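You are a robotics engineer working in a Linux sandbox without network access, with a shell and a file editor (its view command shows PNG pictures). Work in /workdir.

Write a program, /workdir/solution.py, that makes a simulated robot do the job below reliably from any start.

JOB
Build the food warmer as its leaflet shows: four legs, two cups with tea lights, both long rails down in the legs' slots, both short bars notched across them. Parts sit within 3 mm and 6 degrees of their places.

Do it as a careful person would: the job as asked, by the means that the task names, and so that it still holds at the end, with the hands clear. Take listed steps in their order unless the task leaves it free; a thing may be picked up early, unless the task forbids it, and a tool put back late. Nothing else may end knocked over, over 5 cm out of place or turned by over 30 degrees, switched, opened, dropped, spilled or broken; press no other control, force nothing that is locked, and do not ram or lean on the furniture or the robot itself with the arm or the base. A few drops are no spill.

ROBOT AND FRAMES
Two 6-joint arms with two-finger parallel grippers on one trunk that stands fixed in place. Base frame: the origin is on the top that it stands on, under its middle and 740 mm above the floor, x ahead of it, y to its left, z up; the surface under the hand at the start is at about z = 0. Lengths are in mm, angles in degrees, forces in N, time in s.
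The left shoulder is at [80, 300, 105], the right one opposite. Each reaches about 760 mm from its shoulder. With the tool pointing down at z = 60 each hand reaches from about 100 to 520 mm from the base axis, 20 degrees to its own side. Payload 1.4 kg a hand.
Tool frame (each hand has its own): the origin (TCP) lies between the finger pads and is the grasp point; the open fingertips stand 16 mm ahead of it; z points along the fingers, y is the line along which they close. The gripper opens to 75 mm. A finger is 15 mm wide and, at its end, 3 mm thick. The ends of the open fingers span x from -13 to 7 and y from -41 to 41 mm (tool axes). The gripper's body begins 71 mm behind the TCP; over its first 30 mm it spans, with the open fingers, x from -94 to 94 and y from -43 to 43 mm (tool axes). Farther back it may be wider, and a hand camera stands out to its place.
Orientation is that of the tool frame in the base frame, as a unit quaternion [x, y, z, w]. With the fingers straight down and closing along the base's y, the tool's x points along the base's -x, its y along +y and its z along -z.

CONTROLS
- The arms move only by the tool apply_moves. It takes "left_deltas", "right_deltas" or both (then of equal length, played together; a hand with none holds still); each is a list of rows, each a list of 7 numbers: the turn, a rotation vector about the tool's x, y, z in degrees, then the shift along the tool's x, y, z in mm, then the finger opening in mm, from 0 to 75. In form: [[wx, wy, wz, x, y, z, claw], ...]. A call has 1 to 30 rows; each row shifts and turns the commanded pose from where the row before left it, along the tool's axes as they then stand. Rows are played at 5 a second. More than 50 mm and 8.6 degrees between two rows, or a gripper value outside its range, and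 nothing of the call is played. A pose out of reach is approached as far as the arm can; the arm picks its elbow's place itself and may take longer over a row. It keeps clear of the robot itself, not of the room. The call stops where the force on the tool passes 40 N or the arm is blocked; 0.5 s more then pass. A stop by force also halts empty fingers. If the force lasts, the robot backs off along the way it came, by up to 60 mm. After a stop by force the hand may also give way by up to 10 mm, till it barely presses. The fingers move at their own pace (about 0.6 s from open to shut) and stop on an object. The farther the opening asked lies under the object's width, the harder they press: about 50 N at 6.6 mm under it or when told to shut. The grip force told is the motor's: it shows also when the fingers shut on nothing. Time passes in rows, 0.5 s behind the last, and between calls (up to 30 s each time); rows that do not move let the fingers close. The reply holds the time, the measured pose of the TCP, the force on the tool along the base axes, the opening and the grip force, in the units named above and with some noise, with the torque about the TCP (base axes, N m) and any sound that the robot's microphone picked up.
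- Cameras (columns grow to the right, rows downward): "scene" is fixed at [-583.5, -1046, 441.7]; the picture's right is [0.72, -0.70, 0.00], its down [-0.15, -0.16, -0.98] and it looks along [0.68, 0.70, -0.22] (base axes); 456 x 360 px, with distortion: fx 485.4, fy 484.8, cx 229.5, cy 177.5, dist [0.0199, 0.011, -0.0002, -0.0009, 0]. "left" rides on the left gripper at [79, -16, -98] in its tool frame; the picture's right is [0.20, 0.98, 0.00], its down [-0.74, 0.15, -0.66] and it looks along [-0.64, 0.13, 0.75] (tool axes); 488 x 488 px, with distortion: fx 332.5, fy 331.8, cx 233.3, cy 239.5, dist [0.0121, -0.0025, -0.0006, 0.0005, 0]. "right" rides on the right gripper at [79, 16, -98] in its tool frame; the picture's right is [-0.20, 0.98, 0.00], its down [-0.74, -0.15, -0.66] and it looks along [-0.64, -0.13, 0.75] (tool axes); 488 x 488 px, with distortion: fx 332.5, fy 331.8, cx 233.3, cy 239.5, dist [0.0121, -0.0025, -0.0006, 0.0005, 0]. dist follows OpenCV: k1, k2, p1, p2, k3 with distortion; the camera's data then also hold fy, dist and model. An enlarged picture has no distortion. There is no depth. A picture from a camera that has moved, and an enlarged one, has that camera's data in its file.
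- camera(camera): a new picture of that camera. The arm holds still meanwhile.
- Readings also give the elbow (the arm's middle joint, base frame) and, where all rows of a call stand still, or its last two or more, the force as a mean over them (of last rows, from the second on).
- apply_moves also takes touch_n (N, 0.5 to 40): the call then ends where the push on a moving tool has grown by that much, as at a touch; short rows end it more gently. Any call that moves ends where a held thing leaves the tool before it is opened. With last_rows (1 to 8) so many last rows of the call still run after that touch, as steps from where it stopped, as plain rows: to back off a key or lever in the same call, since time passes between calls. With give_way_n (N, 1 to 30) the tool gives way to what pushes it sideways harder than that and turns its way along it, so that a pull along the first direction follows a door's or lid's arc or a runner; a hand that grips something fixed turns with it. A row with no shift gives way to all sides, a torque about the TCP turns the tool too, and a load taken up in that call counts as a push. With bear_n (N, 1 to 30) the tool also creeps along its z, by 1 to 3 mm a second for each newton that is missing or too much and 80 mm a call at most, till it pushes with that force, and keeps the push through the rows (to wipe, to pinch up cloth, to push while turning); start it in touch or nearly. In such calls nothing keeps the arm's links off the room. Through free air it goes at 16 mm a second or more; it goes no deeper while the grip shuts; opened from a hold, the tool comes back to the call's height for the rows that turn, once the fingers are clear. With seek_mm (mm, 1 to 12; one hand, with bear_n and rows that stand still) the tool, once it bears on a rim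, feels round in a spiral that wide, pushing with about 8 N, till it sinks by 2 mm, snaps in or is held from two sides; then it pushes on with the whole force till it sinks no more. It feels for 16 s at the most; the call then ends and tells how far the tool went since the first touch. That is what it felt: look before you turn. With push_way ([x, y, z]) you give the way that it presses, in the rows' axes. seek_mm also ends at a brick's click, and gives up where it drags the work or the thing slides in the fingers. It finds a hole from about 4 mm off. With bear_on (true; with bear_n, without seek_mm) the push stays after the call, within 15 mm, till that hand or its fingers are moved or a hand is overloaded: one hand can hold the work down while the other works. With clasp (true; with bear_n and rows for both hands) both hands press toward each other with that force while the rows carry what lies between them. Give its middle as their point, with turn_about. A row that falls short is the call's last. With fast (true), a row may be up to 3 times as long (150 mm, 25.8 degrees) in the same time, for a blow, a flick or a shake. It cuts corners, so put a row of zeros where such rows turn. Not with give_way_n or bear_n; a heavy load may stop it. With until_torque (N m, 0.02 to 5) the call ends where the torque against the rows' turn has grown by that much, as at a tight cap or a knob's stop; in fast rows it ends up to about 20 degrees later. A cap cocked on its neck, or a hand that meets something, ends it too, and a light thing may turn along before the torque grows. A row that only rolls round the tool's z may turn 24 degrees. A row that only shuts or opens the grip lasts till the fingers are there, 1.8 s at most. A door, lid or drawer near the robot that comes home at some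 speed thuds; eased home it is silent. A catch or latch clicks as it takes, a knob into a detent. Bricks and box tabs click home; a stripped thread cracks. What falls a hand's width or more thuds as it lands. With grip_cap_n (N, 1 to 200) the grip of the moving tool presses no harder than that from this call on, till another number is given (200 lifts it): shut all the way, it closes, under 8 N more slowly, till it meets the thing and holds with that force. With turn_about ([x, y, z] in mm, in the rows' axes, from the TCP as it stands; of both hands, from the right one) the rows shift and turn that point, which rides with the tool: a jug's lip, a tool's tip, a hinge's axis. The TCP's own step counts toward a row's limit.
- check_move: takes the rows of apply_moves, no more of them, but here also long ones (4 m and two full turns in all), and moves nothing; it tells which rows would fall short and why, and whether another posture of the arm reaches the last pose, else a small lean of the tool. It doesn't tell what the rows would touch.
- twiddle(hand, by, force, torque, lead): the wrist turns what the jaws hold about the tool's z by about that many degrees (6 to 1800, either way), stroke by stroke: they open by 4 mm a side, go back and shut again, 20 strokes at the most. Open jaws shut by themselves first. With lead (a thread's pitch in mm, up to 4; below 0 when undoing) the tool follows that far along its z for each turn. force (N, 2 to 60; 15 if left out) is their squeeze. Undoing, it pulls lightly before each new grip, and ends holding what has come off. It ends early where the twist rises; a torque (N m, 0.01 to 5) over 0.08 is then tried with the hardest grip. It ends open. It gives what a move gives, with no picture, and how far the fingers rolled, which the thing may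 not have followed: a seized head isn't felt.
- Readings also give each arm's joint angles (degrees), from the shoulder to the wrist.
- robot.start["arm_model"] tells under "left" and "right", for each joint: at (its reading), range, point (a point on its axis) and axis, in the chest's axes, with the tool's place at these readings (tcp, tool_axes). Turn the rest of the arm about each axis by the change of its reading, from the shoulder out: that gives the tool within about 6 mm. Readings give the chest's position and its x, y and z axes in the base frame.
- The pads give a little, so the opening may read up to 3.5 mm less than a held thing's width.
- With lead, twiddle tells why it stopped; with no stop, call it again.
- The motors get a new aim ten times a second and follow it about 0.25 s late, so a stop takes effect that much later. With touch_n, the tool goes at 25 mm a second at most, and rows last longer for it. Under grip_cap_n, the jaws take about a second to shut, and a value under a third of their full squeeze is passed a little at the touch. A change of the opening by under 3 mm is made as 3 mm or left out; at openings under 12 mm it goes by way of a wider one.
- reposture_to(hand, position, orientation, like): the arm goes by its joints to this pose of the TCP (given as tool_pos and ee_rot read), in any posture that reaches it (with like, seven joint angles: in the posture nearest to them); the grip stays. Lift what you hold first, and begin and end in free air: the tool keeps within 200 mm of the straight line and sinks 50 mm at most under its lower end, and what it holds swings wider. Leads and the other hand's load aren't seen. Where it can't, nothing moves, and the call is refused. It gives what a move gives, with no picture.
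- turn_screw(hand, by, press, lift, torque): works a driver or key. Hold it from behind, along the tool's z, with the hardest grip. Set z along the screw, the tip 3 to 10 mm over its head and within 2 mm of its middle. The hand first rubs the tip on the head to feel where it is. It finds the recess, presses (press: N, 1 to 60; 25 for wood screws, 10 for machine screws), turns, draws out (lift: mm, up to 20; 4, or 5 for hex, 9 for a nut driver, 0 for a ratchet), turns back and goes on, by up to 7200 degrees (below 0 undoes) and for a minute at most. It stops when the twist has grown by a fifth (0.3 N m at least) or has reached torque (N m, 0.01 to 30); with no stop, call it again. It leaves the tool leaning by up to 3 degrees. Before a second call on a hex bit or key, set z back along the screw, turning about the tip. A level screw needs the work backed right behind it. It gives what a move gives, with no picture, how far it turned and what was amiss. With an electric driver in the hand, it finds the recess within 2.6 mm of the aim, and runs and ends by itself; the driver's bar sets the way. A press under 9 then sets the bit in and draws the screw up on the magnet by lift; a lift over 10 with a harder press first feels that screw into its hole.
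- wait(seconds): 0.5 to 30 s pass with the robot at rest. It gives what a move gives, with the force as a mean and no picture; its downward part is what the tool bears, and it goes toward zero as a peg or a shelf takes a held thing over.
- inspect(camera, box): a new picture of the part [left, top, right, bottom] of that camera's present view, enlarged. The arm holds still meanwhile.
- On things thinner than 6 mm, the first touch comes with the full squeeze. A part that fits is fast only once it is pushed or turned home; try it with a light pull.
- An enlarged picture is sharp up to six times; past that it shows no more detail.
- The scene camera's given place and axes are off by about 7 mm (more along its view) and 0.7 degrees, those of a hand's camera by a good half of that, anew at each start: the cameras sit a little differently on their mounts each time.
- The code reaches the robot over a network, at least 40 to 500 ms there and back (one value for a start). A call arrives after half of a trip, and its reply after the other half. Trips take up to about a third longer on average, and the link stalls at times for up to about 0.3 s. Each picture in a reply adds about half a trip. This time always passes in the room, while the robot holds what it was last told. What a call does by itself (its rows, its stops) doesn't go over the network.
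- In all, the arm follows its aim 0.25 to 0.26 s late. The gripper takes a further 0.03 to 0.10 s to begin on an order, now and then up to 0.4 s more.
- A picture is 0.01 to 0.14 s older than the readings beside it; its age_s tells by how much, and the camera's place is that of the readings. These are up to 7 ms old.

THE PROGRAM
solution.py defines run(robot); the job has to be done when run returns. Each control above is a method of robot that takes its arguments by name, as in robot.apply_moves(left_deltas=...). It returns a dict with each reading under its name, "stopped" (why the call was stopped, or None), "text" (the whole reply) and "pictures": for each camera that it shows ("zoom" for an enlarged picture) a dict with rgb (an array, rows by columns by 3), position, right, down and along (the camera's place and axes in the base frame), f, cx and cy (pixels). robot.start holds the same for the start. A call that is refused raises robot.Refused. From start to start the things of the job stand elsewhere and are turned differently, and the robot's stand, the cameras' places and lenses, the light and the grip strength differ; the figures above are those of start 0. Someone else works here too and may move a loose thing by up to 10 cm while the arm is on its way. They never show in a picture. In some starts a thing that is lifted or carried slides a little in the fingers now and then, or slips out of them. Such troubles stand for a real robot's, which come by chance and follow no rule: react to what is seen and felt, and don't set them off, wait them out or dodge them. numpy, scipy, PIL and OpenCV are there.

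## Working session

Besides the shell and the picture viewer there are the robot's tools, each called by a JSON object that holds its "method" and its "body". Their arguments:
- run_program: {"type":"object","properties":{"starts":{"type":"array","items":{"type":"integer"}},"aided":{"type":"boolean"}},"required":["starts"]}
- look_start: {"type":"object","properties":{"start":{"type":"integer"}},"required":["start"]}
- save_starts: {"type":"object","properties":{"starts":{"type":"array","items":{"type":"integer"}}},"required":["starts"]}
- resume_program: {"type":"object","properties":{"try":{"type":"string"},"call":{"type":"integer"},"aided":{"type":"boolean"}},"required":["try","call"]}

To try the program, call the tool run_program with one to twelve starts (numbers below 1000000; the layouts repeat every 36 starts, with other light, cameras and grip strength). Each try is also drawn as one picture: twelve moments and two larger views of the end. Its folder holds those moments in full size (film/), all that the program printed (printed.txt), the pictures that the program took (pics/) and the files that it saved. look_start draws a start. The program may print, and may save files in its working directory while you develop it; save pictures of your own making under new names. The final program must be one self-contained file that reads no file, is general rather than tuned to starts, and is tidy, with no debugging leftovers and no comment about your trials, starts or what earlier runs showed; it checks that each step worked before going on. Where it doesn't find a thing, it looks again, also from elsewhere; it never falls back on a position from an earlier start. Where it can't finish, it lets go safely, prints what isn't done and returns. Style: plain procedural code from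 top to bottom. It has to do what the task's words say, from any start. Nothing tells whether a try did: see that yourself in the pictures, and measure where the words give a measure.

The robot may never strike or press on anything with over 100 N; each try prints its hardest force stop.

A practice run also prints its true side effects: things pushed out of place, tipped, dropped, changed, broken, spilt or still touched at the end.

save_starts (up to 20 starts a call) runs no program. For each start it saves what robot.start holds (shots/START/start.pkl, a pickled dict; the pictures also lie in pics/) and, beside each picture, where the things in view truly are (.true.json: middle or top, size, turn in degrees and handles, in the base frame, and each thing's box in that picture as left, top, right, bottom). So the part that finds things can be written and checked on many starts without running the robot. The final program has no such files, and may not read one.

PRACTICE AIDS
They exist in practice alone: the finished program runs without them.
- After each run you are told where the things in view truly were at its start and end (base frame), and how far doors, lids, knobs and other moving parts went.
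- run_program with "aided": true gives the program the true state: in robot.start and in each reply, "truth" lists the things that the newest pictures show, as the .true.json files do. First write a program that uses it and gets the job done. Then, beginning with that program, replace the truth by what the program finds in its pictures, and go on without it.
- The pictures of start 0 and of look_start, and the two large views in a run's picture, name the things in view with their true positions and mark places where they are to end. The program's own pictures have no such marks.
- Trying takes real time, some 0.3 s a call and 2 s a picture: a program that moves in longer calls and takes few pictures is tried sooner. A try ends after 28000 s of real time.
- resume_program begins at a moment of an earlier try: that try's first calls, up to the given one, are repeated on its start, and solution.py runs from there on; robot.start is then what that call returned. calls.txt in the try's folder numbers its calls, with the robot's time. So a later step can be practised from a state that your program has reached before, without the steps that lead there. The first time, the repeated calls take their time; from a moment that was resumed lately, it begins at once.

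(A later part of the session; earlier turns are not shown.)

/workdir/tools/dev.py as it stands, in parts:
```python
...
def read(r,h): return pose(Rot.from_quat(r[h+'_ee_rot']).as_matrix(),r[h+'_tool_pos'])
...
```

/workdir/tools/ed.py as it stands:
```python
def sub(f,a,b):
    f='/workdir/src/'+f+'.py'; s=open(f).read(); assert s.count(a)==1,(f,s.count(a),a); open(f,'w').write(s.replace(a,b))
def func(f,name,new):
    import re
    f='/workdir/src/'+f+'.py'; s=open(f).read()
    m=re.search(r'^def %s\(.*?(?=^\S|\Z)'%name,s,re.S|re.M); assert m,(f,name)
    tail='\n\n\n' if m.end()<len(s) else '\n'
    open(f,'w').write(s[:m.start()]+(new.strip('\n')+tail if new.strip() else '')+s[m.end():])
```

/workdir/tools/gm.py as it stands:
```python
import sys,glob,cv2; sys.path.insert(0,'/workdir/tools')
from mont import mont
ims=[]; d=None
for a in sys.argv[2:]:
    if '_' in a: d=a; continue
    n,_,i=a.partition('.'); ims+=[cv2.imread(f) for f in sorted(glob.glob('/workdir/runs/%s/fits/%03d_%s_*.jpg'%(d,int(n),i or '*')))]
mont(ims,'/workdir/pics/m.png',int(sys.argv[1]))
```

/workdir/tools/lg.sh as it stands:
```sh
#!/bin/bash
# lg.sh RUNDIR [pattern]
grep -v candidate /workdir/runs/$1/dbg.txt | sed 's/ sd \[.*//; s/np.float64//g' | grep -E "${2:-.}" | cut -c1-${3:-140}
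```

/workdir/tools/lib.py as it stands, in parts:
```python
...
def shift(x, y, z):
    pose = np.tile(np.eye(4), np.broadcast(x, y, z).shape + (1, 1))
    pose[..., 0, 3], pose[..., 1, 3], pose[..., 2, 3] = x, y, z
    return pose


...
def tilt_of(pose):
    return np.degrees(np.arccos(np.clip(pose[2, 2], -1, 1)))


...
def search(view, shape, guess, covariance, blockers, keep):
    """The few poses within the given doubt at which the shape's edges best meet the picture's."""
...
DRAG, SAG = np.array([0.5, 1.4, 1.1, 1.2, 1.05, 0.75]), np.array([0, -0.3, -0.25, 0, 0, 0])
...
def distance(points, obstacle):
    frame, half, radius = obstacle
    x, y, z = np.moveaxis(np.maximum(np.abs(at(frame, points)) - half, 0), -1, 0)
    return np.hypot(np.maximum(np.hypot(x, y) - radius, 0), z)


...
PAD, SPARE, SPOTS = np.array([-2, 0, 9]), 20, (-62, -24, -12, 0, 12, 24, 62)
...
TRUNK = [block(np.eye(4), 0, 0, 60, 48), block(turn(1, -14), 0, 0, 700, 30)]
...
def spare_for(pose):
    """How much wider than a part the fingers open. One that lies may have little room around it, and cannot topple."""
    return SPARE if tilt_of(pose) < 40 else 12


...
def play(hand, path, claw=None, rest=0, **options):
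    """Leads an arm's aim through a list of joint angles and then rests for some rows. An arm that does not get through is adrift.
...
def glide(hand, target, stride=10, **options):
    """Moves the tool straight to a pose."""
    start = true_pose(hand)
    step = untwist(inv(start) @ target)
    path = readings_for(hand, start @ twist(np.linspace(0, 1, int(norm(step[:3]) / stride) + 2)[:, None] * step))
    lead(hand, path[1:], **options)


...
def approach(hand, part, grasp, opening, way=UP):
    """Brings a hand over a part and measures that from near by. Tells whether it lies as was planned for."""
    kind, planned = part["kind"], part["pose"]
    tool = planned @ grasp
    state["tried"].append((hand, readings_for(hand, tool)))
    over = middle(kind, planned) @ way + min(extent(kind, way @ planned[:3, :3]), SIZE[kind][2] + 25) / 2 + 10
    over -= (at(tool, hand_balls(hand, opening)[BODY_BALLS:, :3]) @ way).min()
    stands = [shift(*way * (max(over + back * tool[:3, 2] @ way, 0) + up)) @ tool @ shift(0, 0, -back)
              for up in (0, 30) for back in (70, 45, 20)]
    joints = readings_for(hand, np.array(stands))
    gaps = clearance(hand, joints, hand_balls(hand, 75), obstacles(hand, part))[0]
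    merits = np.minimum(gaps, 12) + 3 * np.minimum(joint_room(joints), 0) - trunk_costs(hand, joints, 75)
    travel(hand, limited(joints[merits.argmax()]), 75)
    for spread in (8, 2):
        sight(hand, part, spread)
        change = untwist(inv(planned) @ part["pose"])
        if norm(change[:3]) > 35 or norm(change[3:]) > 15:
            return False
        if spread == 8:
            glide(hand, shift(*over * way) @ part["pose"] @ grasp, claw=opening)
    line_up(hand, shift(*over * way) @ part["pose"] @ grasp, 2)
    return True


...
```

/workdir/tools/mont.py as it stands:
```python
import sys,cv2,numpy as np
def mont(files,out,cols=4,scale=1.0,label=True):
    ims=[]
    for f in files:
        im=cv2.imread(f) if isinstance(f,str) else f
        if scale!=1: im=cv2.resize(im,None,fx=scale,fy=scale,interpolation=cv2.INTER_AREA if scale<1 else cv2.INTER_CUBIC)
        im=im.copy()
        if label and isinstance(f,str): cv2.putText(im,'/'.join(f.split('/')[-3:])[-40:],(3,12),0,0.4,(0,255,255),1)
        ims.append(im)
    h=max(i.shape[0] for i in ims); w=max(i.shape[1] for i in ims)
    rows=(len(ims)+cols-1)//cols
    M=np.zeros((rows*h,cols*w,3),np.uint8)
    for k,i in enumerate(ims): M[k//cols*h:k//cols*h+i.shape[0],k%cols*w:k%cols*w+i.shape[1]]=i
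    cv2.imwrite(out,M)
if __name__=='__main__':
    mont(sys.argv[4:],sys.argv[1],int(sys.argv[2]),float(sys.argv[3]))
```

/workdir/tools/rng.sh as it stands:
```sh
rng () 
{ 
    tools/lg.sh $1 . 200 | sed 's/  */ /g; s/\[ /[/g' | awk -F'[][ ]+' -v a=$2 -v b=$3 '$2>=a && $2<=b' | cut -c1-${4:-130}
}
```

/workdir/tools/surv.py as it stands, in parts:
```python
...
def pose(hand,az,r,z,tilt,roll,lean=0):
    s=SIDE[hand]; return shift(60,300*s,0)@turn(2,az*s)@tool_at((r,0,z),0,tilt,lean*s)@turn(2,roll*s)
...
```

```bash
cd /workdir && grep -c "DRAG" runs/*/dbg.txt | grep -v ":0"; grep -h "within reach" runs/*/printed.txt | sort | uniq -c; grep -c "clearing" runs/*/dbg.txt | grep -v ":0"; python - <<'EOF'
import sys; sys.path.insert(0,'tools')
from ed import *
sub('j_work','''            glide(hand, shift(*over * way) @ part["pose"] @ grasp, claw=opening)
''','''            play(hand, [], claw=opening, rest=4)
            glide(hand, shift(*over * way) @ part["pose"] @ grasp)
''')
sub('g_plan','''    """How much wider than a part the fingers open. One that lies may have little room around it, and cannot topple."""
    return SPARE if tilt_of(pose) < 40 else 12''','''    """How much wider than a part the fingers open. There may be little room around one that lies or is near the robot."""
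    return SPARE if tilt_of(pose) < 40 and min(distance(pose[:3, 3], other) for other in TRUNK) > 50 else 12''')
EOF
tools/lg.sh 030_start43 "TROUBLE|DROP|CHECK|PASSED|SLID|PUT" 170 | head -90
```

```text
runs/024_start14/dbg.txt:1
runs/026_start1/dbg.txt:1
runs/026_start17/dbg.txt:4
runs/026_start22/dbg.txt:11
      2 no bar is within reach
      3 no leg is within reach
      6 no light is within reach
     67 no rail is within reach
runs/028_start14/dbg.txt:1
runs/030_start36/dbg.txt:6
runs/030_start41/dbg.txt:1
runs/030_start43/dbg.txt:1
[109  326s] PASSED cup 6.10 height 1.70 [-1.21  0.26  1.7   0.87  0.99 -2.26]
[115  338s] CHECK cup 0.74 [-0.82  0.08  0.31 -0.05 -0.03  0.  ] free 0.74 [ -0.88   0.1    0.38  -0.04   0.   -17.34]
[143  387s] PASSED cup 6.10 height 0.30 [ 0.47  0.46  0.3  -0.13  0.17  0.36]
[149  398s] CHECK cup 0.77 [-0.8  -0.93  0.17 -0.11 -0.09  0.  ] free 0.77 [  -0.84   -0.96    0.14    0.06   -0.23 -164.66]
[164  425s] DROP light right [132.47 -65.96  37.16] [136.7, -60.1, 93.8]
[164  425s] TROUBLE the right arm did not get through: FORCED the held thing left the tool
[209  535s] PASSED light 15 height 4.36 [ 0.3  -0.09  4.36 -0.42  0.34 -0.12]
[215  546s] CHECK light 0.79 [-1.4  -0.11  0.36  0.33 -0.14 -0.  ] free 0.79 [-1.24 -0.05  0.5   0.43 -0.26 -0.  ]
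[229  568s] DROP light left [306.7 298.7  81.3] [344.0, 191.9, 122.1]
[229  568s] TROUBLE the left arm did not get through: FORCED the held thing left the tool
[269  647s] PASSED light 15 height 3.22 [0.44 0.65 3.22 0.04 0.14 0.06]
[275  656s] CHECK light 0.79 [-1.32 -1.38  0.29 -0.01 -0.39 -0.  ] free 0.79 [-1.15 -1.36  0.41 -0.01 -0.48 -0.  ]
[307  716s] PASSED leg 22 height -0.18 [ 0.82  0.5  -0.25 -0.56  0.55  0.04]
[313  731s] CHECK leg 0.66 [-0.19  0.05  0.32  0.05 -0.14 -0.53] free 0.72 [ 0.63  0.21  2.17 -0.05  0.69 -0.29]
[359  814s] PASSED leg 22 height 1.69 [ 0.49  0.41  1.64 -0.28 -0.42  0.39]
[365  824s] CHECK leg 0.63 [-0.26 -0.23 -0.05  0.16 -0.11 -0.07] free 0.64 [-1.16 -0.32 -0.42  0.12  0.51 -0.25]
[399  884s] PASSED leg 22 height -0.10 [-0.3  -0.28 -0.1   0.1   0.05 -0.39]
[405  900s] CHECK leg 0.78 [-0.23  0.35 -0.23 -0.08 -0.39 -0.75] free 0.79 [-0.06 -0.04 -0.88  0.02 -0.45 -0.95]
[433  950s] PASSED leg 22 height 0.71 [-0.3   0.17  0.7   0.12  0.05 -0.42]
[439  964s] CHECK leg 0.72 [-0.09 -0.92  0.2   0.13  0.22 -0.48] free 0.73 [ -0.2   -0.19   1.     0.3   -0.22 179.61]
[469 1023s] PASSED rail 14 height -0.02 [ 1.82 -0.67 -1.12 -0.57  0.71  0.11]
[476 1036s] CHECK rail 0.74 [-0.74 -0.65 -0.05 -0.48 -0.07  0.02] free 0.74 [-0.76 -0.61 -0.01 -0.52 -0.2   0.15]
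[491 1067s] DROP rail right [ 349.81 -244.28  167.29] [289.3, 8.9, 199.4]
[491 1067s] TROUBLE the right arm did not get through: FORCED the held thing left the tool
[500 1083s] CHECK rail 0.17 [-0.52 -0.08 -0.13 -3.09  0.03 -0.17] free 0.22 [-1.18  0.68 13.59  0.92  0.66 -1.35]
[503 1095s] CHECK rail 0.16 [-0.32 -0.7   0.04  4.35 -0.   -0.49] free 0.23 [-2.67 -2.22 12.19  2.53 -0.19 -0.4 ]
[503 1095s] TROUBLE a rail does not sit in its place
[526 1176s] PUT DOWN rail 1.81 [ 257.5   299.67    2.72  -29.32   57.33 -114.71]
[571 1302s] PASSED rail 14 height 0.96 [ 2.69  0.58  0.35 -0.42 -0.39 -0.16]
[578 1317s] CHECK rail 0.82 [-1.02 -0.66 -0.17 -1.21 -0.09 -0.14] free 0.82 [-1.05 -0.71 -0.23 -1.19 -0.16 -0.08]
[591 1341s] DROP bar left [211.1   28.73 155.75] [246.8, 5.1, 207.7]
[591 1341s] TROUBLE the left arm did not get through: FORCED the held thing left the tool
[631 1480s] PASSED bar 24 height -0.84 [ 1.08  0.41 -1.4   0.43 -0.5   0.23]
[638 1494s] CHECK bar 0.85 [ 0.06  0.2   0.17 -1.35 -0.    0.06] free 0.85 [-0.    0.23  0.23 -1.42 -0.08  0.13]
[704 1633s] PASSED bar 24 height 10.28 [ 0.81  0.1  10.26  0.16 -0.03 -0.4 ]
[723 1674s] PASSED bar 11.60 height 11.16 [ 0.65  0.45 11.09 -0.22 -0.06 -0.52]
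[738 1707s] PASSED bar 11.60 height 11.43 [ 0.1   0.49 11.41 -0.49 -0.01 -0.55]
[769 1766s] PASSED bar 11.60 height 13.51 [ 1.72  0.26 12.7  -0.07  0.72 -0.99]
[770 1770s] TROUBLE a bar does not go in
[793 1811s] PASSED bar 24 height 11.03 [ 1.2  -0.15 10.97 -0.24  0.06 -1.1 ]
[809 1845s] PASSED bar 11.60 height 11.58 [ 1.43  0.22 11.29 -0.18  0.26 -0.86]
[827 1883s] PASSED bar 11.60 height 12.70 [ 0.22  0.05 12.05 -0.29  0.58 -1.08]
[846 1927s] PASSED bar 11.60 height 11.95 [ 1.59  0.03 11.43 -0.05  0.46 -1.25]
[847 1930s] TROUBLE a bar does not go in
[865 1961s] PASSED bar 24 height -0.14 [ 0.98 -0.29 -0.27 -0.03 -0.12 -0.26]
[872 1975s] CHECK bar 0.83 [-0.    0.07  0.14 -1.8  -0.02 -0.21] free 0.83 [ 0.06  0.09  0.17 -1.84  0.07 -0.3 ]
```

```bash
cd /workdir && source tools/rng.sh; rng 030_start43 640 872 150 | grep -v "settle\|travel" | cut -c1-140 | head -150
```

```text
[645 1513s] fit 578 bar share 0.83 off [3.41 -3.52 -0.7 -0.3 -0.03 -0.98]
[646 1517s] fit 579 bar share 0.77 off [-0.05 0.49 0.08 1.03 0.14 -0.01]
[646 1517s] sight 0.77 bar(216,-15) e[0. -2. -3.] y0 t91
[648 1521s] fit 580 bar share 0.78 off [-0.88 -0.14 -0.94 -0.77 -0.26 0.03]
[649 1524s] fit 581 bar share 0.78 off [-0.04 0.11 0.01 -0.45 -0.06 -0.04]
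[649 1524s] sight 0.78 bar(215,-15) e[-1. -2. -3.] y-0 t90
[655 1530s] gripped bar 23.20
[656 1532s] CK 656 placed 11 held [('left', 'bar')]
[660 1540s] fit 582 bar share 0.74 off [-0.11 -0.21 0.04 0.14 -0.26 0.58]
[662 1547s] fit 583 bar share 0.71 off [-0.2 -0.07 -2.46 0.4 0.18 -0.09]
[663 1549s] fit 584 bar share 0.82 off [1.26 -0.03 -0.87 -0.01 -0.25 0.07]
[663 1549s] sight 0.82 bar(218,-11) e[1. -1. -0.] y-0 t28
[665 1554s] fit 585 bar share 0.66 off [0.28 -0.18 -1.04 0.24 -0.37 0.05]
[666 1557s] fit 586 bar share 0.67 off [4.61 0.19 0.69 -0.37 -0.52 0.15]
[666 1557s] sight 0.67 bar(215,-13) e[-2. -3. 0.] y-0 t28
[669 1561s] gripped bar 5.20
[676 1576s] CK 676 placed 11 held [('right', 'bar')]
[679 1580s] fit 587 bar share 0.83 off [-0.5 -0.1 -1.11 -0.25 0.71 -0.01]
[679 1581s] fit 588 warmer share 0.73 off [1.01 0.31 -0.49 -0.14 0.08 -0.01]
[683 1586s] fit 589 bar share 0.88 off [0.15 -0.14 -0.23 -0.16 -0.08 -0.04]
[683 1587s] fit 590 warmer share 0.68 off [-0.14 0.6 -0.85 -0.01 0.25 -0.11]
[683 1587s] hover [0.02 0.28 0.14 0.34 -0.04 -0.38]
[684 1590s] stroke [0.1 0.38 21.95 0.44 0.11 -0.29]
[685 1591s] stroke [-0. 0.28 21.38 0.41 0.14 -0.29]
[686 1593s] down 0 [0.47 0.32 14.6 0.1 -0.1 0.1 ]
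[687 1595s] down 0 [0.43 0.13 10.71 0.08 -0.1 0.09]
[688 1597s] down 1 [0.64 0.27 10.22 0.31 -0.32 0.08]
[689 1600s] down 2 [1.21 0.19 10.01 0.28 -0.39 0.31]
[690 1602s] down 3 [0.74 0.55 12.4 0.95 -1.79 0.23]
[691 1604s] down 0 [0.5 0.62 10.26 0.03 -0.35 1.17]
[692 1606s] down 1 [1.21 0.19 10.07 -0.02 -0.56 0.65]
[693 1609s] down 2 [1.23 0.24 9.83 -0.03 -0.54 0.63]
[694 1611s] down 3 [0.27 0.68 11.81 1.12 -1.21 0.45]
[695 1613s] down 0 [-0.57 0.96 10.67 0.26 -0.34 1.28]
[696 1615s] down 1 [0.3 0.67 10.19 0.22 -0.56 0.64]
[697 1618s] down 2 [0.28 0.66 9.98 0.29 -0.5 0.51]
[698 1620s] down 3 [0.01 0.85 10.11 0.04 -0.94 0.55]
[699 1622s] down 4 [0.28 0.55 9.94 -0.08 -0.85 1.19]
[700 1624s] down 5 [1.17 0.3 10.64 1.12 -0.96 1.17]
[701 1626s] down 6 [1.81 0.86 10.45 1.03 -0.67 -0.7 ]
[702 1629s] down 7 [1.55 1.36 10.22 0.21 -0.99 -0.75]
[704 1631s] fit 591 bar share 0.88 off [-0.53 -0.23 0.61 -0.18 1.17 0.13]
[704 1632s] fit 592 warmer share 0.62 off [1.04 0.44 0.13 0.24 0.21 -0.31]
[704 1633s] PASSED bar 24 height 10.28 [0.81 0.1 10.26 0.16 -0.03 -0.4 ]
[707 1639s] fit 593 bar share 0.88 off [-1.04 -0.24 -0.03 -0.16 0.04 0.13]
[707 1640s] fit 594 warmer share 0.61 off [0.44 0.52 0.18 0.22 0.24 -0.22]
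[707 1640s] hover [-1.75 0.11 -0.38 -0.2 0.42 -0.59]
[712 1648s] fit 595 bar share 0.87 off [-0.13 -0.16 -0.02 -0.15 -0.01 -0.01]
[712 1650s] fit 596 warmer share 0.62 off [0.71 0.47 0.33 0.23 0.13 -0.13]
[712 1650s] hover [-0.54 0.14 -0.19 -0.36 0.1 -0.51]
[713 1653s] stroke [-0.73 0.16 12.23 -0.65 0.1 -0.39]
[714 1654s] stroke [-1.14 0.21 10.89 -0.93 0.26 -0.33]
[715 1656s] down 1 [-0.59 -0.3 11.29 0.51 -0.4 0.17]
[716 1659s] down 2 [0.6 -0.13 10.43 0.72 -0.15 0.34]
[717 1661s] down 3 [0.37 0.44 9.98 0.14 -0.91 0.35]
[718 1663s] down 4 [0.53 0.33 9.73 0.02 -0.91 0.88]
[719 1665s] down 5 [0.95 -0.31 10.92 0.44 -0.78 1.01]
[720 1668s] down 6 [1.25 -0.11 9.82 0.77 -0.86 -0.38]
[721 1670s] down 7 [1.73 0.71 9.85 -0.17 -0.95 -0.6 ]
[723 1672s] fit 597 bar share 0.88 off [-0.85 -0.28 0.56 -0.26 0.89 0.16]
[723 1673s] fit 598 warmer share 0.60 off [0.64 0.43 -0.45 0.25 0.16 -0.13]
[723 1674s] PASSED bar 11.60 height 11.16 [0.65 0.45 11.09 -0.22 -0.06 -0.52]
[727 1681s] fit 599 bar share 0.87 off [-0.51 -0.25 -0.05 -0.19 0.15 0.09]
[727 1682s] fit 600 warmer share 0.62 off [0.23 0.25 0.26 0.19 0.17 -0.03]
[727 1682s] hover [-0.49 0.16 -0.65 -0.44 0.45 -0.45]
[728 1685s] stroke [-0.42 0.21 11.3 -1.01 0.48 -0.31]
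[729 1686s] stroke [-0.18 0.33 11.31 -1.08 0.5 -0.21]
[730 1689s] down 1 [0.11 0.33 12.31 0.32 -0.56 0.08]
[731 1691s] down 2 [0.08 -0.15 10.83 0.69 0.13 0.27]
[732 1694s] down 3 [0.11 0.71 10.04 0.23 -0.78 0.35]
[733 1696s] down 4 [0.11 0.4 9.62 0.12 -0.71 0.87]
[734 1699s] down 5 [0.47 -0.02 10.94 0.94 -0.82 1. ]
[735 1701s] down 6 [1.13 0. 10.63 0.66 -0.39 -0.46]
[736 1703s] down 7 [0.89 0.5 10.54 -0.38 -0.74 -0.6 ]
[738 1706s] fit 601 bar share 0.88 off [-1. -0.31 0.56 -0.27 0.8 0.18]
[738 1707s] fit 602 warmer share 0.61 off [0.69 0.61 0.19 0.23 0.06 -0.06]
[738 1707s] PASSED bar 11.60 height 11.43 [0.1 0.49 11.41 -0.49 -0.01 -0.55]
[750 1726s] fit 603 bar share 0.87 off [0.02 -0.17 -0. -0.16 -0.04 -0.01]
[750 1727s] fit 604 warmer share 0.64 off [-0.09 -0.68 1.06 0.03 0.05 -0.09]
[750 1727s] hover [-1.49 0.62 -0.22 -0.22 0.24 -0.41]
[754 1733s] fit 605 bar share 0.87 off [-0.08 -0.15 -0.02 -0.15 -0. -0.05]
[754 1735s] fit 606 warmer share 0.62 off [-0.22 -0.38 0.89 0.05 0.09 -0.15]
[754 1735s] hover [0.76 0.52 0.18 -0.3 -0.18 -0.3 ]
[755 1737s] stroke [0.76 0.34 10.19 -0.82 -0.09 -0.14]
[756 1738s] stroke [0.84 0.43 10.1 -0.83 -0.08 -0.14]
[757 1740s] down 1 [1.19 0.76 11.33 0.39 -0.79 0.27]
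[758 1742s] down 2 [1.18 0.67 9.97 0.52 -0.33 0.29]
[759 1744s] down 3 [0.82 0.94 12.11 1.04 -1.6 -0.06]
[760 1746s] down 0 [0.61 0.97 10.21 0.18 -0.52 1.01]
[761 1748s] down 1 [0.96 0.99 9.93 0.29 -0.63 0.45]
[762 1750s] down 2 [3.15 0.88 9.72 0.76 -0.56 0.17]
[763 1753s] down 3 [2.92 1.41 9.46 0.3 -1.38 0.07]
[764 1755s] down 4 [3.02 1.04 9.05 0.1 -1.31 0.94]
[765 1758s] down 5 [3.64 0.66 10.16 1.42 -1.53 0.98]
[766 1760s] down 6 [2.66 0.64 9.7 0.67 -1.46 -0.94]
[767 1762s] down 7 [2.6 1.06 10.1 0.05 -0.87 -0.95]
[769 1765s] fit 607 bar share 0.86 off [-0.94 -0.31 0.84 -0.24 1.56 0.16]
[769 1766s] fit 608 warmer share 0.66 off [0.73 0.08 -0.38 0.08 0.01 -0.03]
[769 1766s] PASSED bar 11.60 height 13.51 [1.72 0.26 12.7 -0.07 0.72 -0.99]
[770 1770s] TROUBLE a bar does not go in
[770 1770s] CK 770 placed 11 held [('right', 'bar')]
[774 1775s] fit 609 bar share 0.82 off [-0.04 -0.17 0.2 -0.3 0.13 0.02]
[777 1779s] fit 610 bar share 0.84 off [0.12 -0.16 -0.11 -0.26 -0.06 -0.03]
[777 1780s] fit 611 warmer share 0.70 off [-0.34 -1.39 0.41 -0.06 0.11 -0.26]
[781 1785s] fit 612 bar share 0.87 off [0.06 -0.15 -0.02 -0.21 -0.1 -0.07]
[781 1786s] fit 613 warmer share 0.68 off [-0.68 -0.76 -0.56 0.08 0.29 -0.2 ]
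[781 1786s] hover [0.29 0.68 0.56 -0.09 -0.08 0.37]
[782 1789s] stroke [0.39 -0.03 21.13 -0.63 0.09 0.23]
[783 1790s] down 0 [-1.92 -0.46 13.31 0.29 0.24 0.08]
[784 1793s] down 0 [-0.89 -0.38 10.39 0.14 0.09 0.13]
[785 1795s] down 1 [-0.48 -0.34 10.19 0.14 -0.02 0.09]
[786 1797s] down 2 [0.06 -0.33 9.56 0.07 -0.13 0.35]
[787 1799s] down 3 [-0.3 0.06 11.79 0.8 -0.97 0.13]
[788 1801s] down 4 [0.89 0.99 11.15 0.29 -0.87 1.3 ]
[789 1803s] down 5 [1.37 0.25 9.84 0.82 -0.66 1.54]
[790 1805s] down 6 [0.88 0.51 10.15 0.82 -0.94 -0.88]
[791 1807s] down 7 [0.59 0.61 10.24 0.04 -0.78 -1.13]
[793 1810s] fit 614 bar share 0.88 off [-0.29 -0.34 0.44 -0.24 0.9 0.22]
[793 1811s] fit 615 warmer share 0.68 off [0.62 0.72 -0.52 0.11 -0.01 -0. ]
[793 1811s] PASSED bar 24 height 11.03 [1.2 -0.15 10.97 -0.24 0.06 -1.1 ]
[798 1820s] fit 616 bar share 0.86 off [-0.18 -0.17 0.02 -0.17 -0.04 -0.02]
[798 1821s] fit 617 warmer share 0.68 off [0.52 -0.64 0.14 -0.06 -0.02 -0.08]
[798 1821s] hover [-0.96 0.27 -0.05 -0.47 0.51 -0.63]
[799 1825s] stroke [-1.26 0.08 14.18 -0.68 0.37 -0.45]
[800 1826s] stroke [-1.38 0.09 11.14 -1.03 0.66 -0.44]
[801 1829s] down 1 [-0.85 -0.82 11.34 0.58 -0.38 0.08]
[802 1831s] down 2 [0.59 -0.2 10.3 0.52 0.04 0.25]
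[803 1833s] down 3 [-0.14 0.01 9.65 -0.13 -1.07 0.29]
[804 1835s] down 4 [0.34 -0.33 9.29 -0.25 -0.98 0.92]
[805 1837s] down 5 [1.23 -1.03 10.31 0.77 -1.13 1.15]
[806 1839s] down 6 [1.64 -0.15 9.93 0.89 -0.8 -0.83]
[807 1841s] down 7 [1.34 0.11 9.87 -0.17 -0.9 -0.87]
[809 1844s] fit 618 bar share 0.87 off [-0.59 -0.31 0.78 -0.24 1.3 0.2 ]
[809 1845s] fit 619 warmer share 0.65 off [0.26 0.89 -0.13 0.17 0.01 0.01]
[809 1845s] PASSED bar 11.60 height 11.58 [1.43 0.22 11.29 -0.18 0.26 -0.86]
[816 1858s] fit 620 bar share 0.84 off [0.15 -0.17 -0.02 -0.17 -0.12 0.01]
[816 1859s] fit 621 warmer share 0.67 off [-0.06 -0.07 -0.15 0.01 0.05 -0.03]
[816 1859s] hover [-0.85 0.27 -0.21 -0.41 0.86 -0.59]
[817 1862s] stroke [-0.98 0.22 12.2 -0.74 0.99 -0.46]
[818 1864s] stroke [-1.08 0.09 11.97 -0.77 1.02 -0.46]
[819 1866s] down 1 [0.13 0.01 12.1 0.37 -0.34 -0.05]
[820 1868s] down 2 [0.86 -0.81 10.68 0.47 -0.01 0.05]
[821 1871s] down 3 [0.59 0.18 9.91 -0.22 -1.21 -0.07]
[822 1873s] down 4 [1.07 -0.22 9.55 -0.38 -1.11 0.68]
[823 1875s] down 5 [1.72 -0.46 10.52 1.05 -1.23 0.8 ]
[824 1877s] down 6 [1.28 0.06 10.35 1.09 -0.68 -0.84]
[825 1880s] down 7 [0.86 0.13 10.67 -0.27 -0.55 -1.14]
[827 1882s] fit 622 bar share 0.86 off [-0.56 -0.29 0.75 -0.2 1.26 0.2 ]
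[827 1883s] fit 623 warmer share 0.67 off [0.44 0.4 -0.6 0.14 -0.03 -0.02]
[827 1883s] PASSED bar 11.60 height 12.70 [0.22 0.05 12.05 -0.29 0.58 -1.08]
```

```bash
cd /workdir && source tools/rng.sh; rng 030_start43 846 872 150 | cut -c1-140 | head -40; python tools/gm.py 4 030_start43 597.0 597.1 598.1 622.1 626.0 628.1 629.1 631.0
```

```text
[846 1926s] fit 626 bar share 0.84 off [-0.54 -0.31 0.76 -0.3 1.32 0.23]
[846 1927s] fit 627 warmer share 0.65 off [0.78 0.67 -0.3 0.07 -0.17 0.17]
[846 1927s] PASSED bar 11.60 height 11.95 [1.59 0.03 11.43 -0.05 0.46 -1.25]
[847 1930s] TROUBLE a bar does not go in
[847 1930s] CK 847 placed 11 held [('right', 'bar')]
[847 1930s] travel right gap 30 4 1 0 [52.65 15.96 -13.42 60.68 -31.71 45.25]
[851 1936s] fit 628 bar share 0.78 off [7.62 -0.21 -0.08 -0.39 0.17 0.01]
[854 1940s] fit 629 bar share 0.79 off [0.12 -0.16 0.02 -0.34 -0.09 -0.02]
[854 1941s] fit 630 warmer share 0.71 off [-0.19 -0.1 0.73 0.02 0.03 -0.26]
[855 1943s] settle 0 [-0.13 -0.05 -0.4 0.01 0.01 -0.04]
[856 1944s] settle 1 [-0.47 -0.16 -0.44 -0. 0.08 -0.16]
[858 1946s] fit 631 bar share 0.81 off [0.01 -0.17 -0.08 -0.27 0.03 -0.09]
[858 1947s] fit 632 warmer share 0.69 off [-0.55 -0.83 -0.42 0.07 0.15 -0.24]
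[858 1947s] hover [-0.29 0.37 0.92 0.04 -0.03 0.2 ]
[859 1949s] stroke [-0.41 0.12 21.98 -0.02 0.03 0.19]
[860 1951s] stroke [0.05 0.07 19.17 -0.43 0.2 0.16]
[861 1953s] down 0 [0.11 -0.16 11.43 0.08 -0.12 -0.26]
[862 1955s] down 0 [0.14 -0.49 3.38 0.02 -0.16 -0.12]
[863 1957s] down 0 [0.24 -0.28 -0.78 0.1 -0.19 -0.07]
[865 1959s] fit 633 bar share 0.86 off [-0.02 -0.13 0.13 -0.31 -0.07 -0.1 ]
[865 1961s] fit 634 warmer share 0.71 off [-0.16 0.04 -0.47 -0.09 0.04 -0.02]
[865 1961s] PASSED bar 24 height -0.14 [0.98 -0.29 -0.27 -0.03 -0.12 -0.26]
[869 1967s] travel right gap 30 0 1 0 [43.63 16.84 -14.4 69.91 14.96 -60.69]
[872 1972s] fit 635 warmer share 0.66 off [-0.75 0.9 -1.53 0.57 -0.08 0.61]
[872 1972s] fit 636 bar share 0.83 off [0.43 -0.82 0.14 -1.8 -0.02 -0.35]
[872 1975s] fit 637 bar share 0.83 off [0.49 -0.79 0.17 -1.84 0.08 -0.44]
[872 1975s] CHECK bar 0.83 [-0. 0.07 0.14 -1.8 -0.02 -0.21] free 0.83 [0.06 0.09 0.17 -1.84 0.07 -0.3 ]
[872 1975s] travel right gap 30 0 1 0 [-60. -12. -18. 76. 36. 108.]
```

View /workdir/pics/m.png

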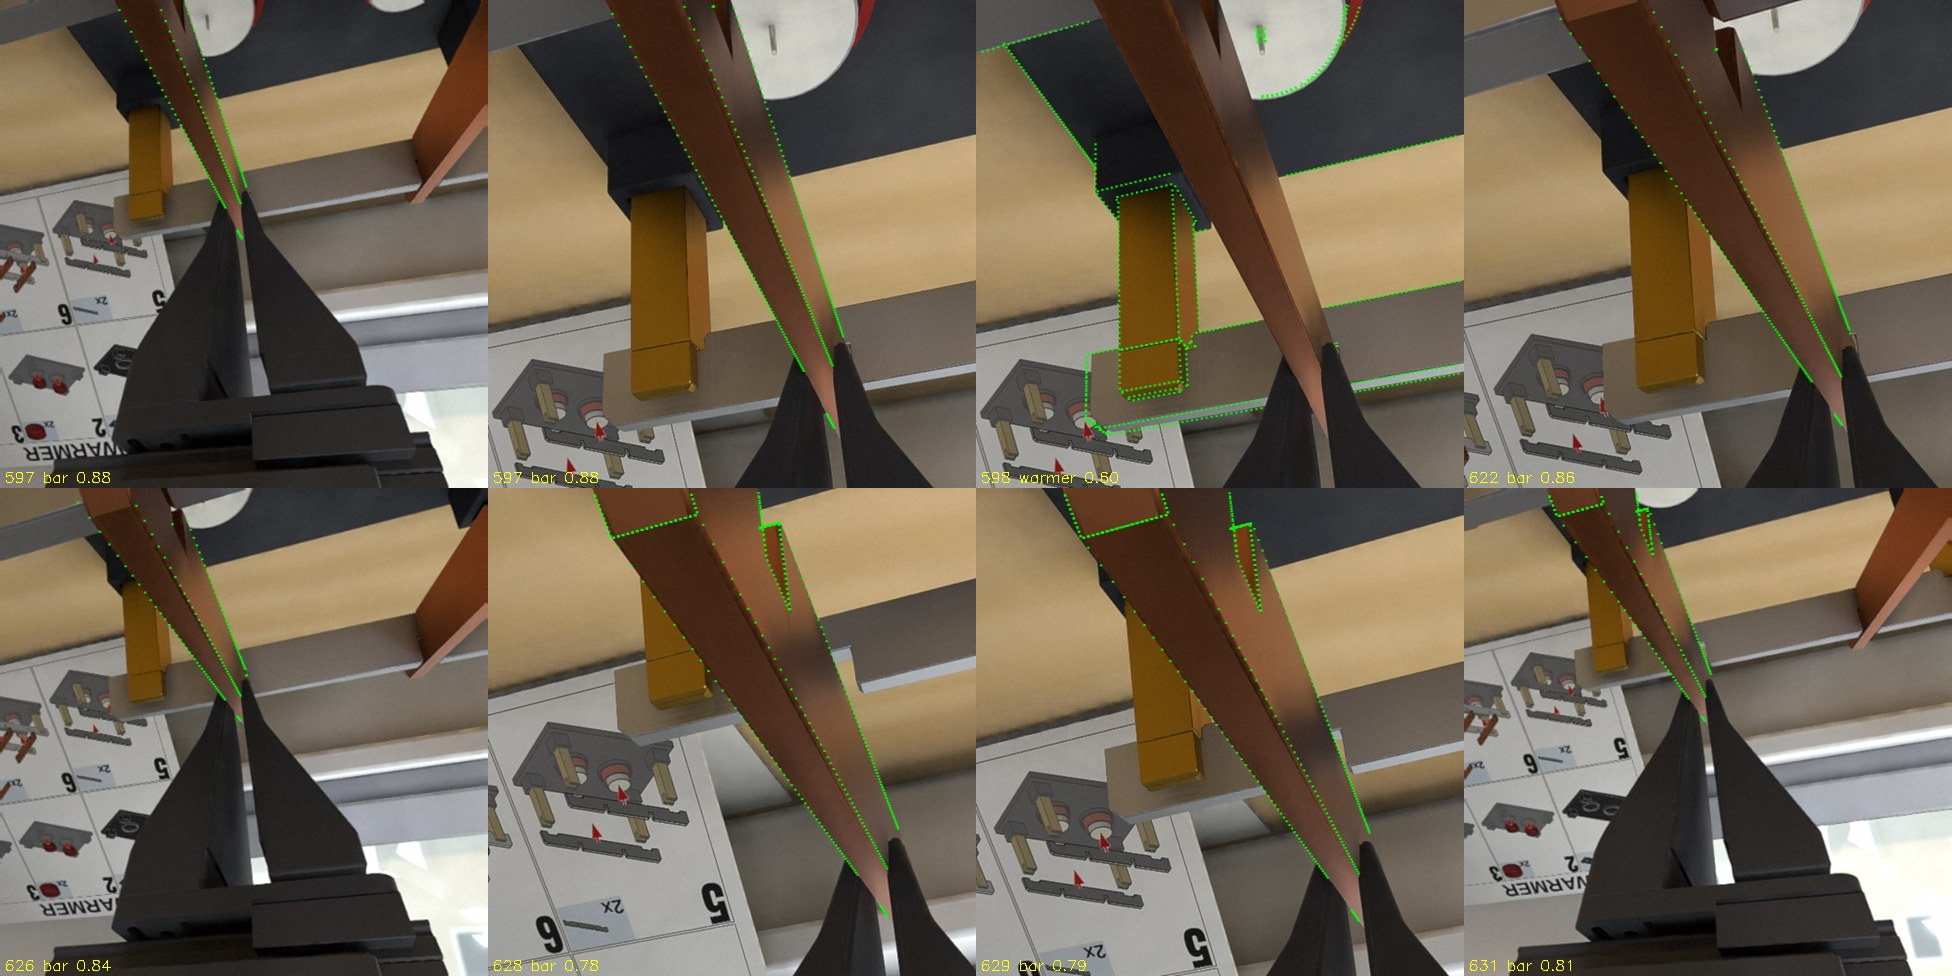

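```bash
cd /workdir && grep -E "fit (58[2-9]|59[0-9]|62[0-9]|63[0-3]) bar" runs/030_start43/dbg.txt | cut -c1-150; cat > tools/t41.py <<'EOF'
import re,glob,numpy as np
rows=[]
for f in sorted(glob.glob('/workdir/runs/0[23][0-9]_*/dbg.txt')):
    if int(f.split('/')[-2][:3])<28: continue
    L=open(f).read().split('\n')
    for i,l in enumerate(L[:-1]):
        m=re.search(r'fit (\d+) (bar|rail) share ([\d.]+) off \[(.*?)\] sd \[(.*?)\]',l)
        if m and 'warmer' in L[i+1]:
            rows.append((f.split('/')[-2],int(m[1]),m[2],float(m[3]),float(m[4].split()[0]),float(m[5].split()[0])))
for k in ('rail','bar'):
    sd=np.array([r[5] for r in rows if r[2]==k]); print(k,len(sd),np.percentile(sd,[10,50,80,90,95,99]))
print([r[:3]+r[5:] for r in rows if r[5]>0.3][:60])
EOF
python tools/t41.py
```

```text
[660 1540s] fit 582 bar share 0.74 off [-0.11 -0.21  0.04  0.14 -0.26  0.58] sd [0.07 0.17 0.04 0.31 0.04 0.09]
[662 1547s] fit 583 bar share 0.71 off [-0.2  -0.07 -2.46  0.4   0.18 -0.09] sd [2.47 0.36 2.21 0.64 1.42 0.26]
[663 1549s] fit 584 bar share 0.82 off [ 1.26 -0.03 -0.87 -0.01 -0.25  0.07] sd [0.95 0.11 0.91 0.13 0.85 0.1 ]
[665 1554s] fit 585 bar share 0.66 off [ 0.28 -0.18 -1.04  0.24 -0.37  0.05] sd [0.7  0.15 0.63 0.32 0.6  0.14]
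[666 1557s] fit 586 bar share 0.67 off [ 4.61  0.19  0.69 -0.37 -0.52  0.15] sd [0.99 0.06 0.37 0.12 0.38 0.08]
[679 1580s] fit 587 bar share 0.83 off [-0.5  -0.1  -1.11 -0.25  0.71 -0.01] sd [0.51 0.06 0.32 0.11 0.41 0.1 ]
[683 1586s] fit 589 bar share 0.88 off [ 0.15 -0.14 -0.23 -0.16 -0.08 -0.04] sd [0.55 0.06 0.32 0.11 0.4  0.1 ]
[704 1631s] fit 591 bar share 0.88 off [-0.53 -0.23  0.61 -0.18  1.17  0.13] sd [1.51 0.06 0.3  0.11 0.37 0.1 ]
[707 1639s] fit 593 bar share 0.88 off [-1.04 -0.24 -0.03 -0.16  0.04  0.13] sd [0.48 0.06 0.3  0.11 0.36 0.1 ]
[712 1648s] fit 595 bar share 0.87 off [-0.13 -0.16 -0.02 -0.15 -0.01 -0.01] sd [0.53 0.06 0.3  0.11 0.37 0.1 ]
[723 1672s] fit 597 bar share 0.88 off [-0.85 -0.28  0.56 -0.26  0.89  0.16] sd [0.47 0.06 0.28 0.11 0.34 0.09]
[727 1681s] fit 599 bar share 0.87 off [-0.51 -0.25 -0.05 -0.19  0.15  0.09] sd [0.51 0.06 0.28 0.11 0.34 0.1 ]
[816 1858s] fit 620 bar share 0.84 off [ 0.15 -0.17 -0.02 -0.17 -0.12  0.01] sd [0.29 0.05 0.2  0.11 0.22 0.08]
[827 1882s] fit 622 bar share 0.86 off [-0.56 -0.29  0.75 -0.2   1.26  0.2 ] sd [0.43 0.05 0.2  0.11 0.22 0.09]
[835 1899s] fit 624 bar share 0.82 off [ 0.09 -0.13  0.03 -0.19 -0.08 -0.06] sd [0.27 0.05 0.19 0.1  0.2  0.07]
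[846 1926s] fit 626 bar share 0.84 off [-0.54 -0.31  0.76 -0.3   1.32  0.23] sd [0.27 0.05 0.18 0.11 0.2  0.08]
[851 1936s] fit 628 bar share 0.78 off [ 7.62 -0.21 -0.08 -0.39  0.17  0.01] sd [0.11 0.03 0.12 0.09 0.08 0.04]
[854 1940s] fit 629 bar share 0.79 off [ 0.12 -0.16  0.02 -0.34 -0.09 -0.02] sd [0.11 0.03 0.12 0.09 0.08 0.04]
[858 1946s] fit 631 bar share 0.81 off [ 0.01 -0.17 -0.08 -0.27  0.03 -0.09] sd [0.11 0.03 0.12 0.09 0.08 0.04]
[865 1959s] fit 633 bar share 0.86 off [-0.02 -0.13  0.13 -0.31 -0.07 -0.1 ] sd [0.19 0.06 0.21 0.15 0.2  0.08]
rail 111 [0.15  0.27  0.32  0.36  0.385 0.41 ]
bar 121 [0.1   0.16  0.27  0.48  0.55  1.528]
[('028_start17', 352, 'rail', 0.41), ('028_start17', 355, 'rail', 0.4), ('028_start17', 357, 'rail', 0.41), ('028_start22', 342, 'rail', 0.4), ('028_start22', 351, 'rail', 0.31), ('028_start22', 353, 'rail', 0.31), ('028_start22', 355, 'rail', 0.32), ('028_start28', 369, 'rail', 0.37), ('028_start28', 380, 'rail', 0.31), ('028_start32', 338, 'rail', 0.31), ('028_start32', 342, 'rail', 0.41), ('028_start33', 337, 'rail', 0.31), ('028_start33', 339, 'rail', 0.31), ('028_start33', 341, 'rail', 0.32), ('028_start35', 335, 'rail', 0.33), ('028_start35', 348, 'rail', 0.31), ('028_start4', 334, 'rail', 0.36), ('028_start4', 336, 'rail', 0.37), ('028_start4', 338, 'rail', 0.37), ('028_start4', 340, 'rail', 0.37), ('028_start4', 342, 'rail', 0.37), ('028_start4', 357, 'rail', 0.33), ('028_start8', 386, 'rail', 0.34), ('028_start8', 401, 'rail', 0.34), ('030_start39', 441, 'rail', 0.32), ('030_start39', 443, 'rail', 0.31), ('030_start39', 448, 'rail', 0.32), ('030_start41', 535, 'rail', 0.36), ('030_start41', 622, 'bar', 1.52), ('030_start41', 638, 'bar', 1.53), ('030_start43', 384, 'rail', 0.32), ('030_start43', 386, 'rail', 0.42), ('030_start43',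 587, 'bar', 0.51), ('030_start43', 589, 'bar', 0.55), ('030_start43', 591, 'bar', 1.51), ('030_start43', 593, 'bar', 0.48), ('030_start43', 595, 'bar', 0.53), ('030_start43', 597, 'bar', 0.47), ('030_start43', 599, 'bar', 0.51), ('030_start43', 601, 'bar', 0.49), ('030_start43', 603, 'bar', 1.51), ('030_start43', 605, 'bar', 0.5), ('030_start43', 607, 'bar', 0.36), ('030_start43', 610, 'bar', 0.36), ('030_start43', 612, 'bar', 0.36), ('030_start43', 614, 'bar', 1.47), ('030_start43', 616, 'bar', 0.32), ('030_start43', 618, 'bar', 0.37), ('030_start43', 622, 'bar', 0.43), ('030_start45', 545, 'rail', 0.31), ('030_start45', 547, 'rail', 0.31), ('030_start45', 554, 'rail', 0.31), ('030_start45', 556, 'rail', 0.34), ('030_start48', 566, 'bar', 0.36), ('030_start48', 568, 'bar', 0.4), ('030_start48', 570, 'bar', 0.36), ('030_start48', 572, 'bar', 1.54)]
```

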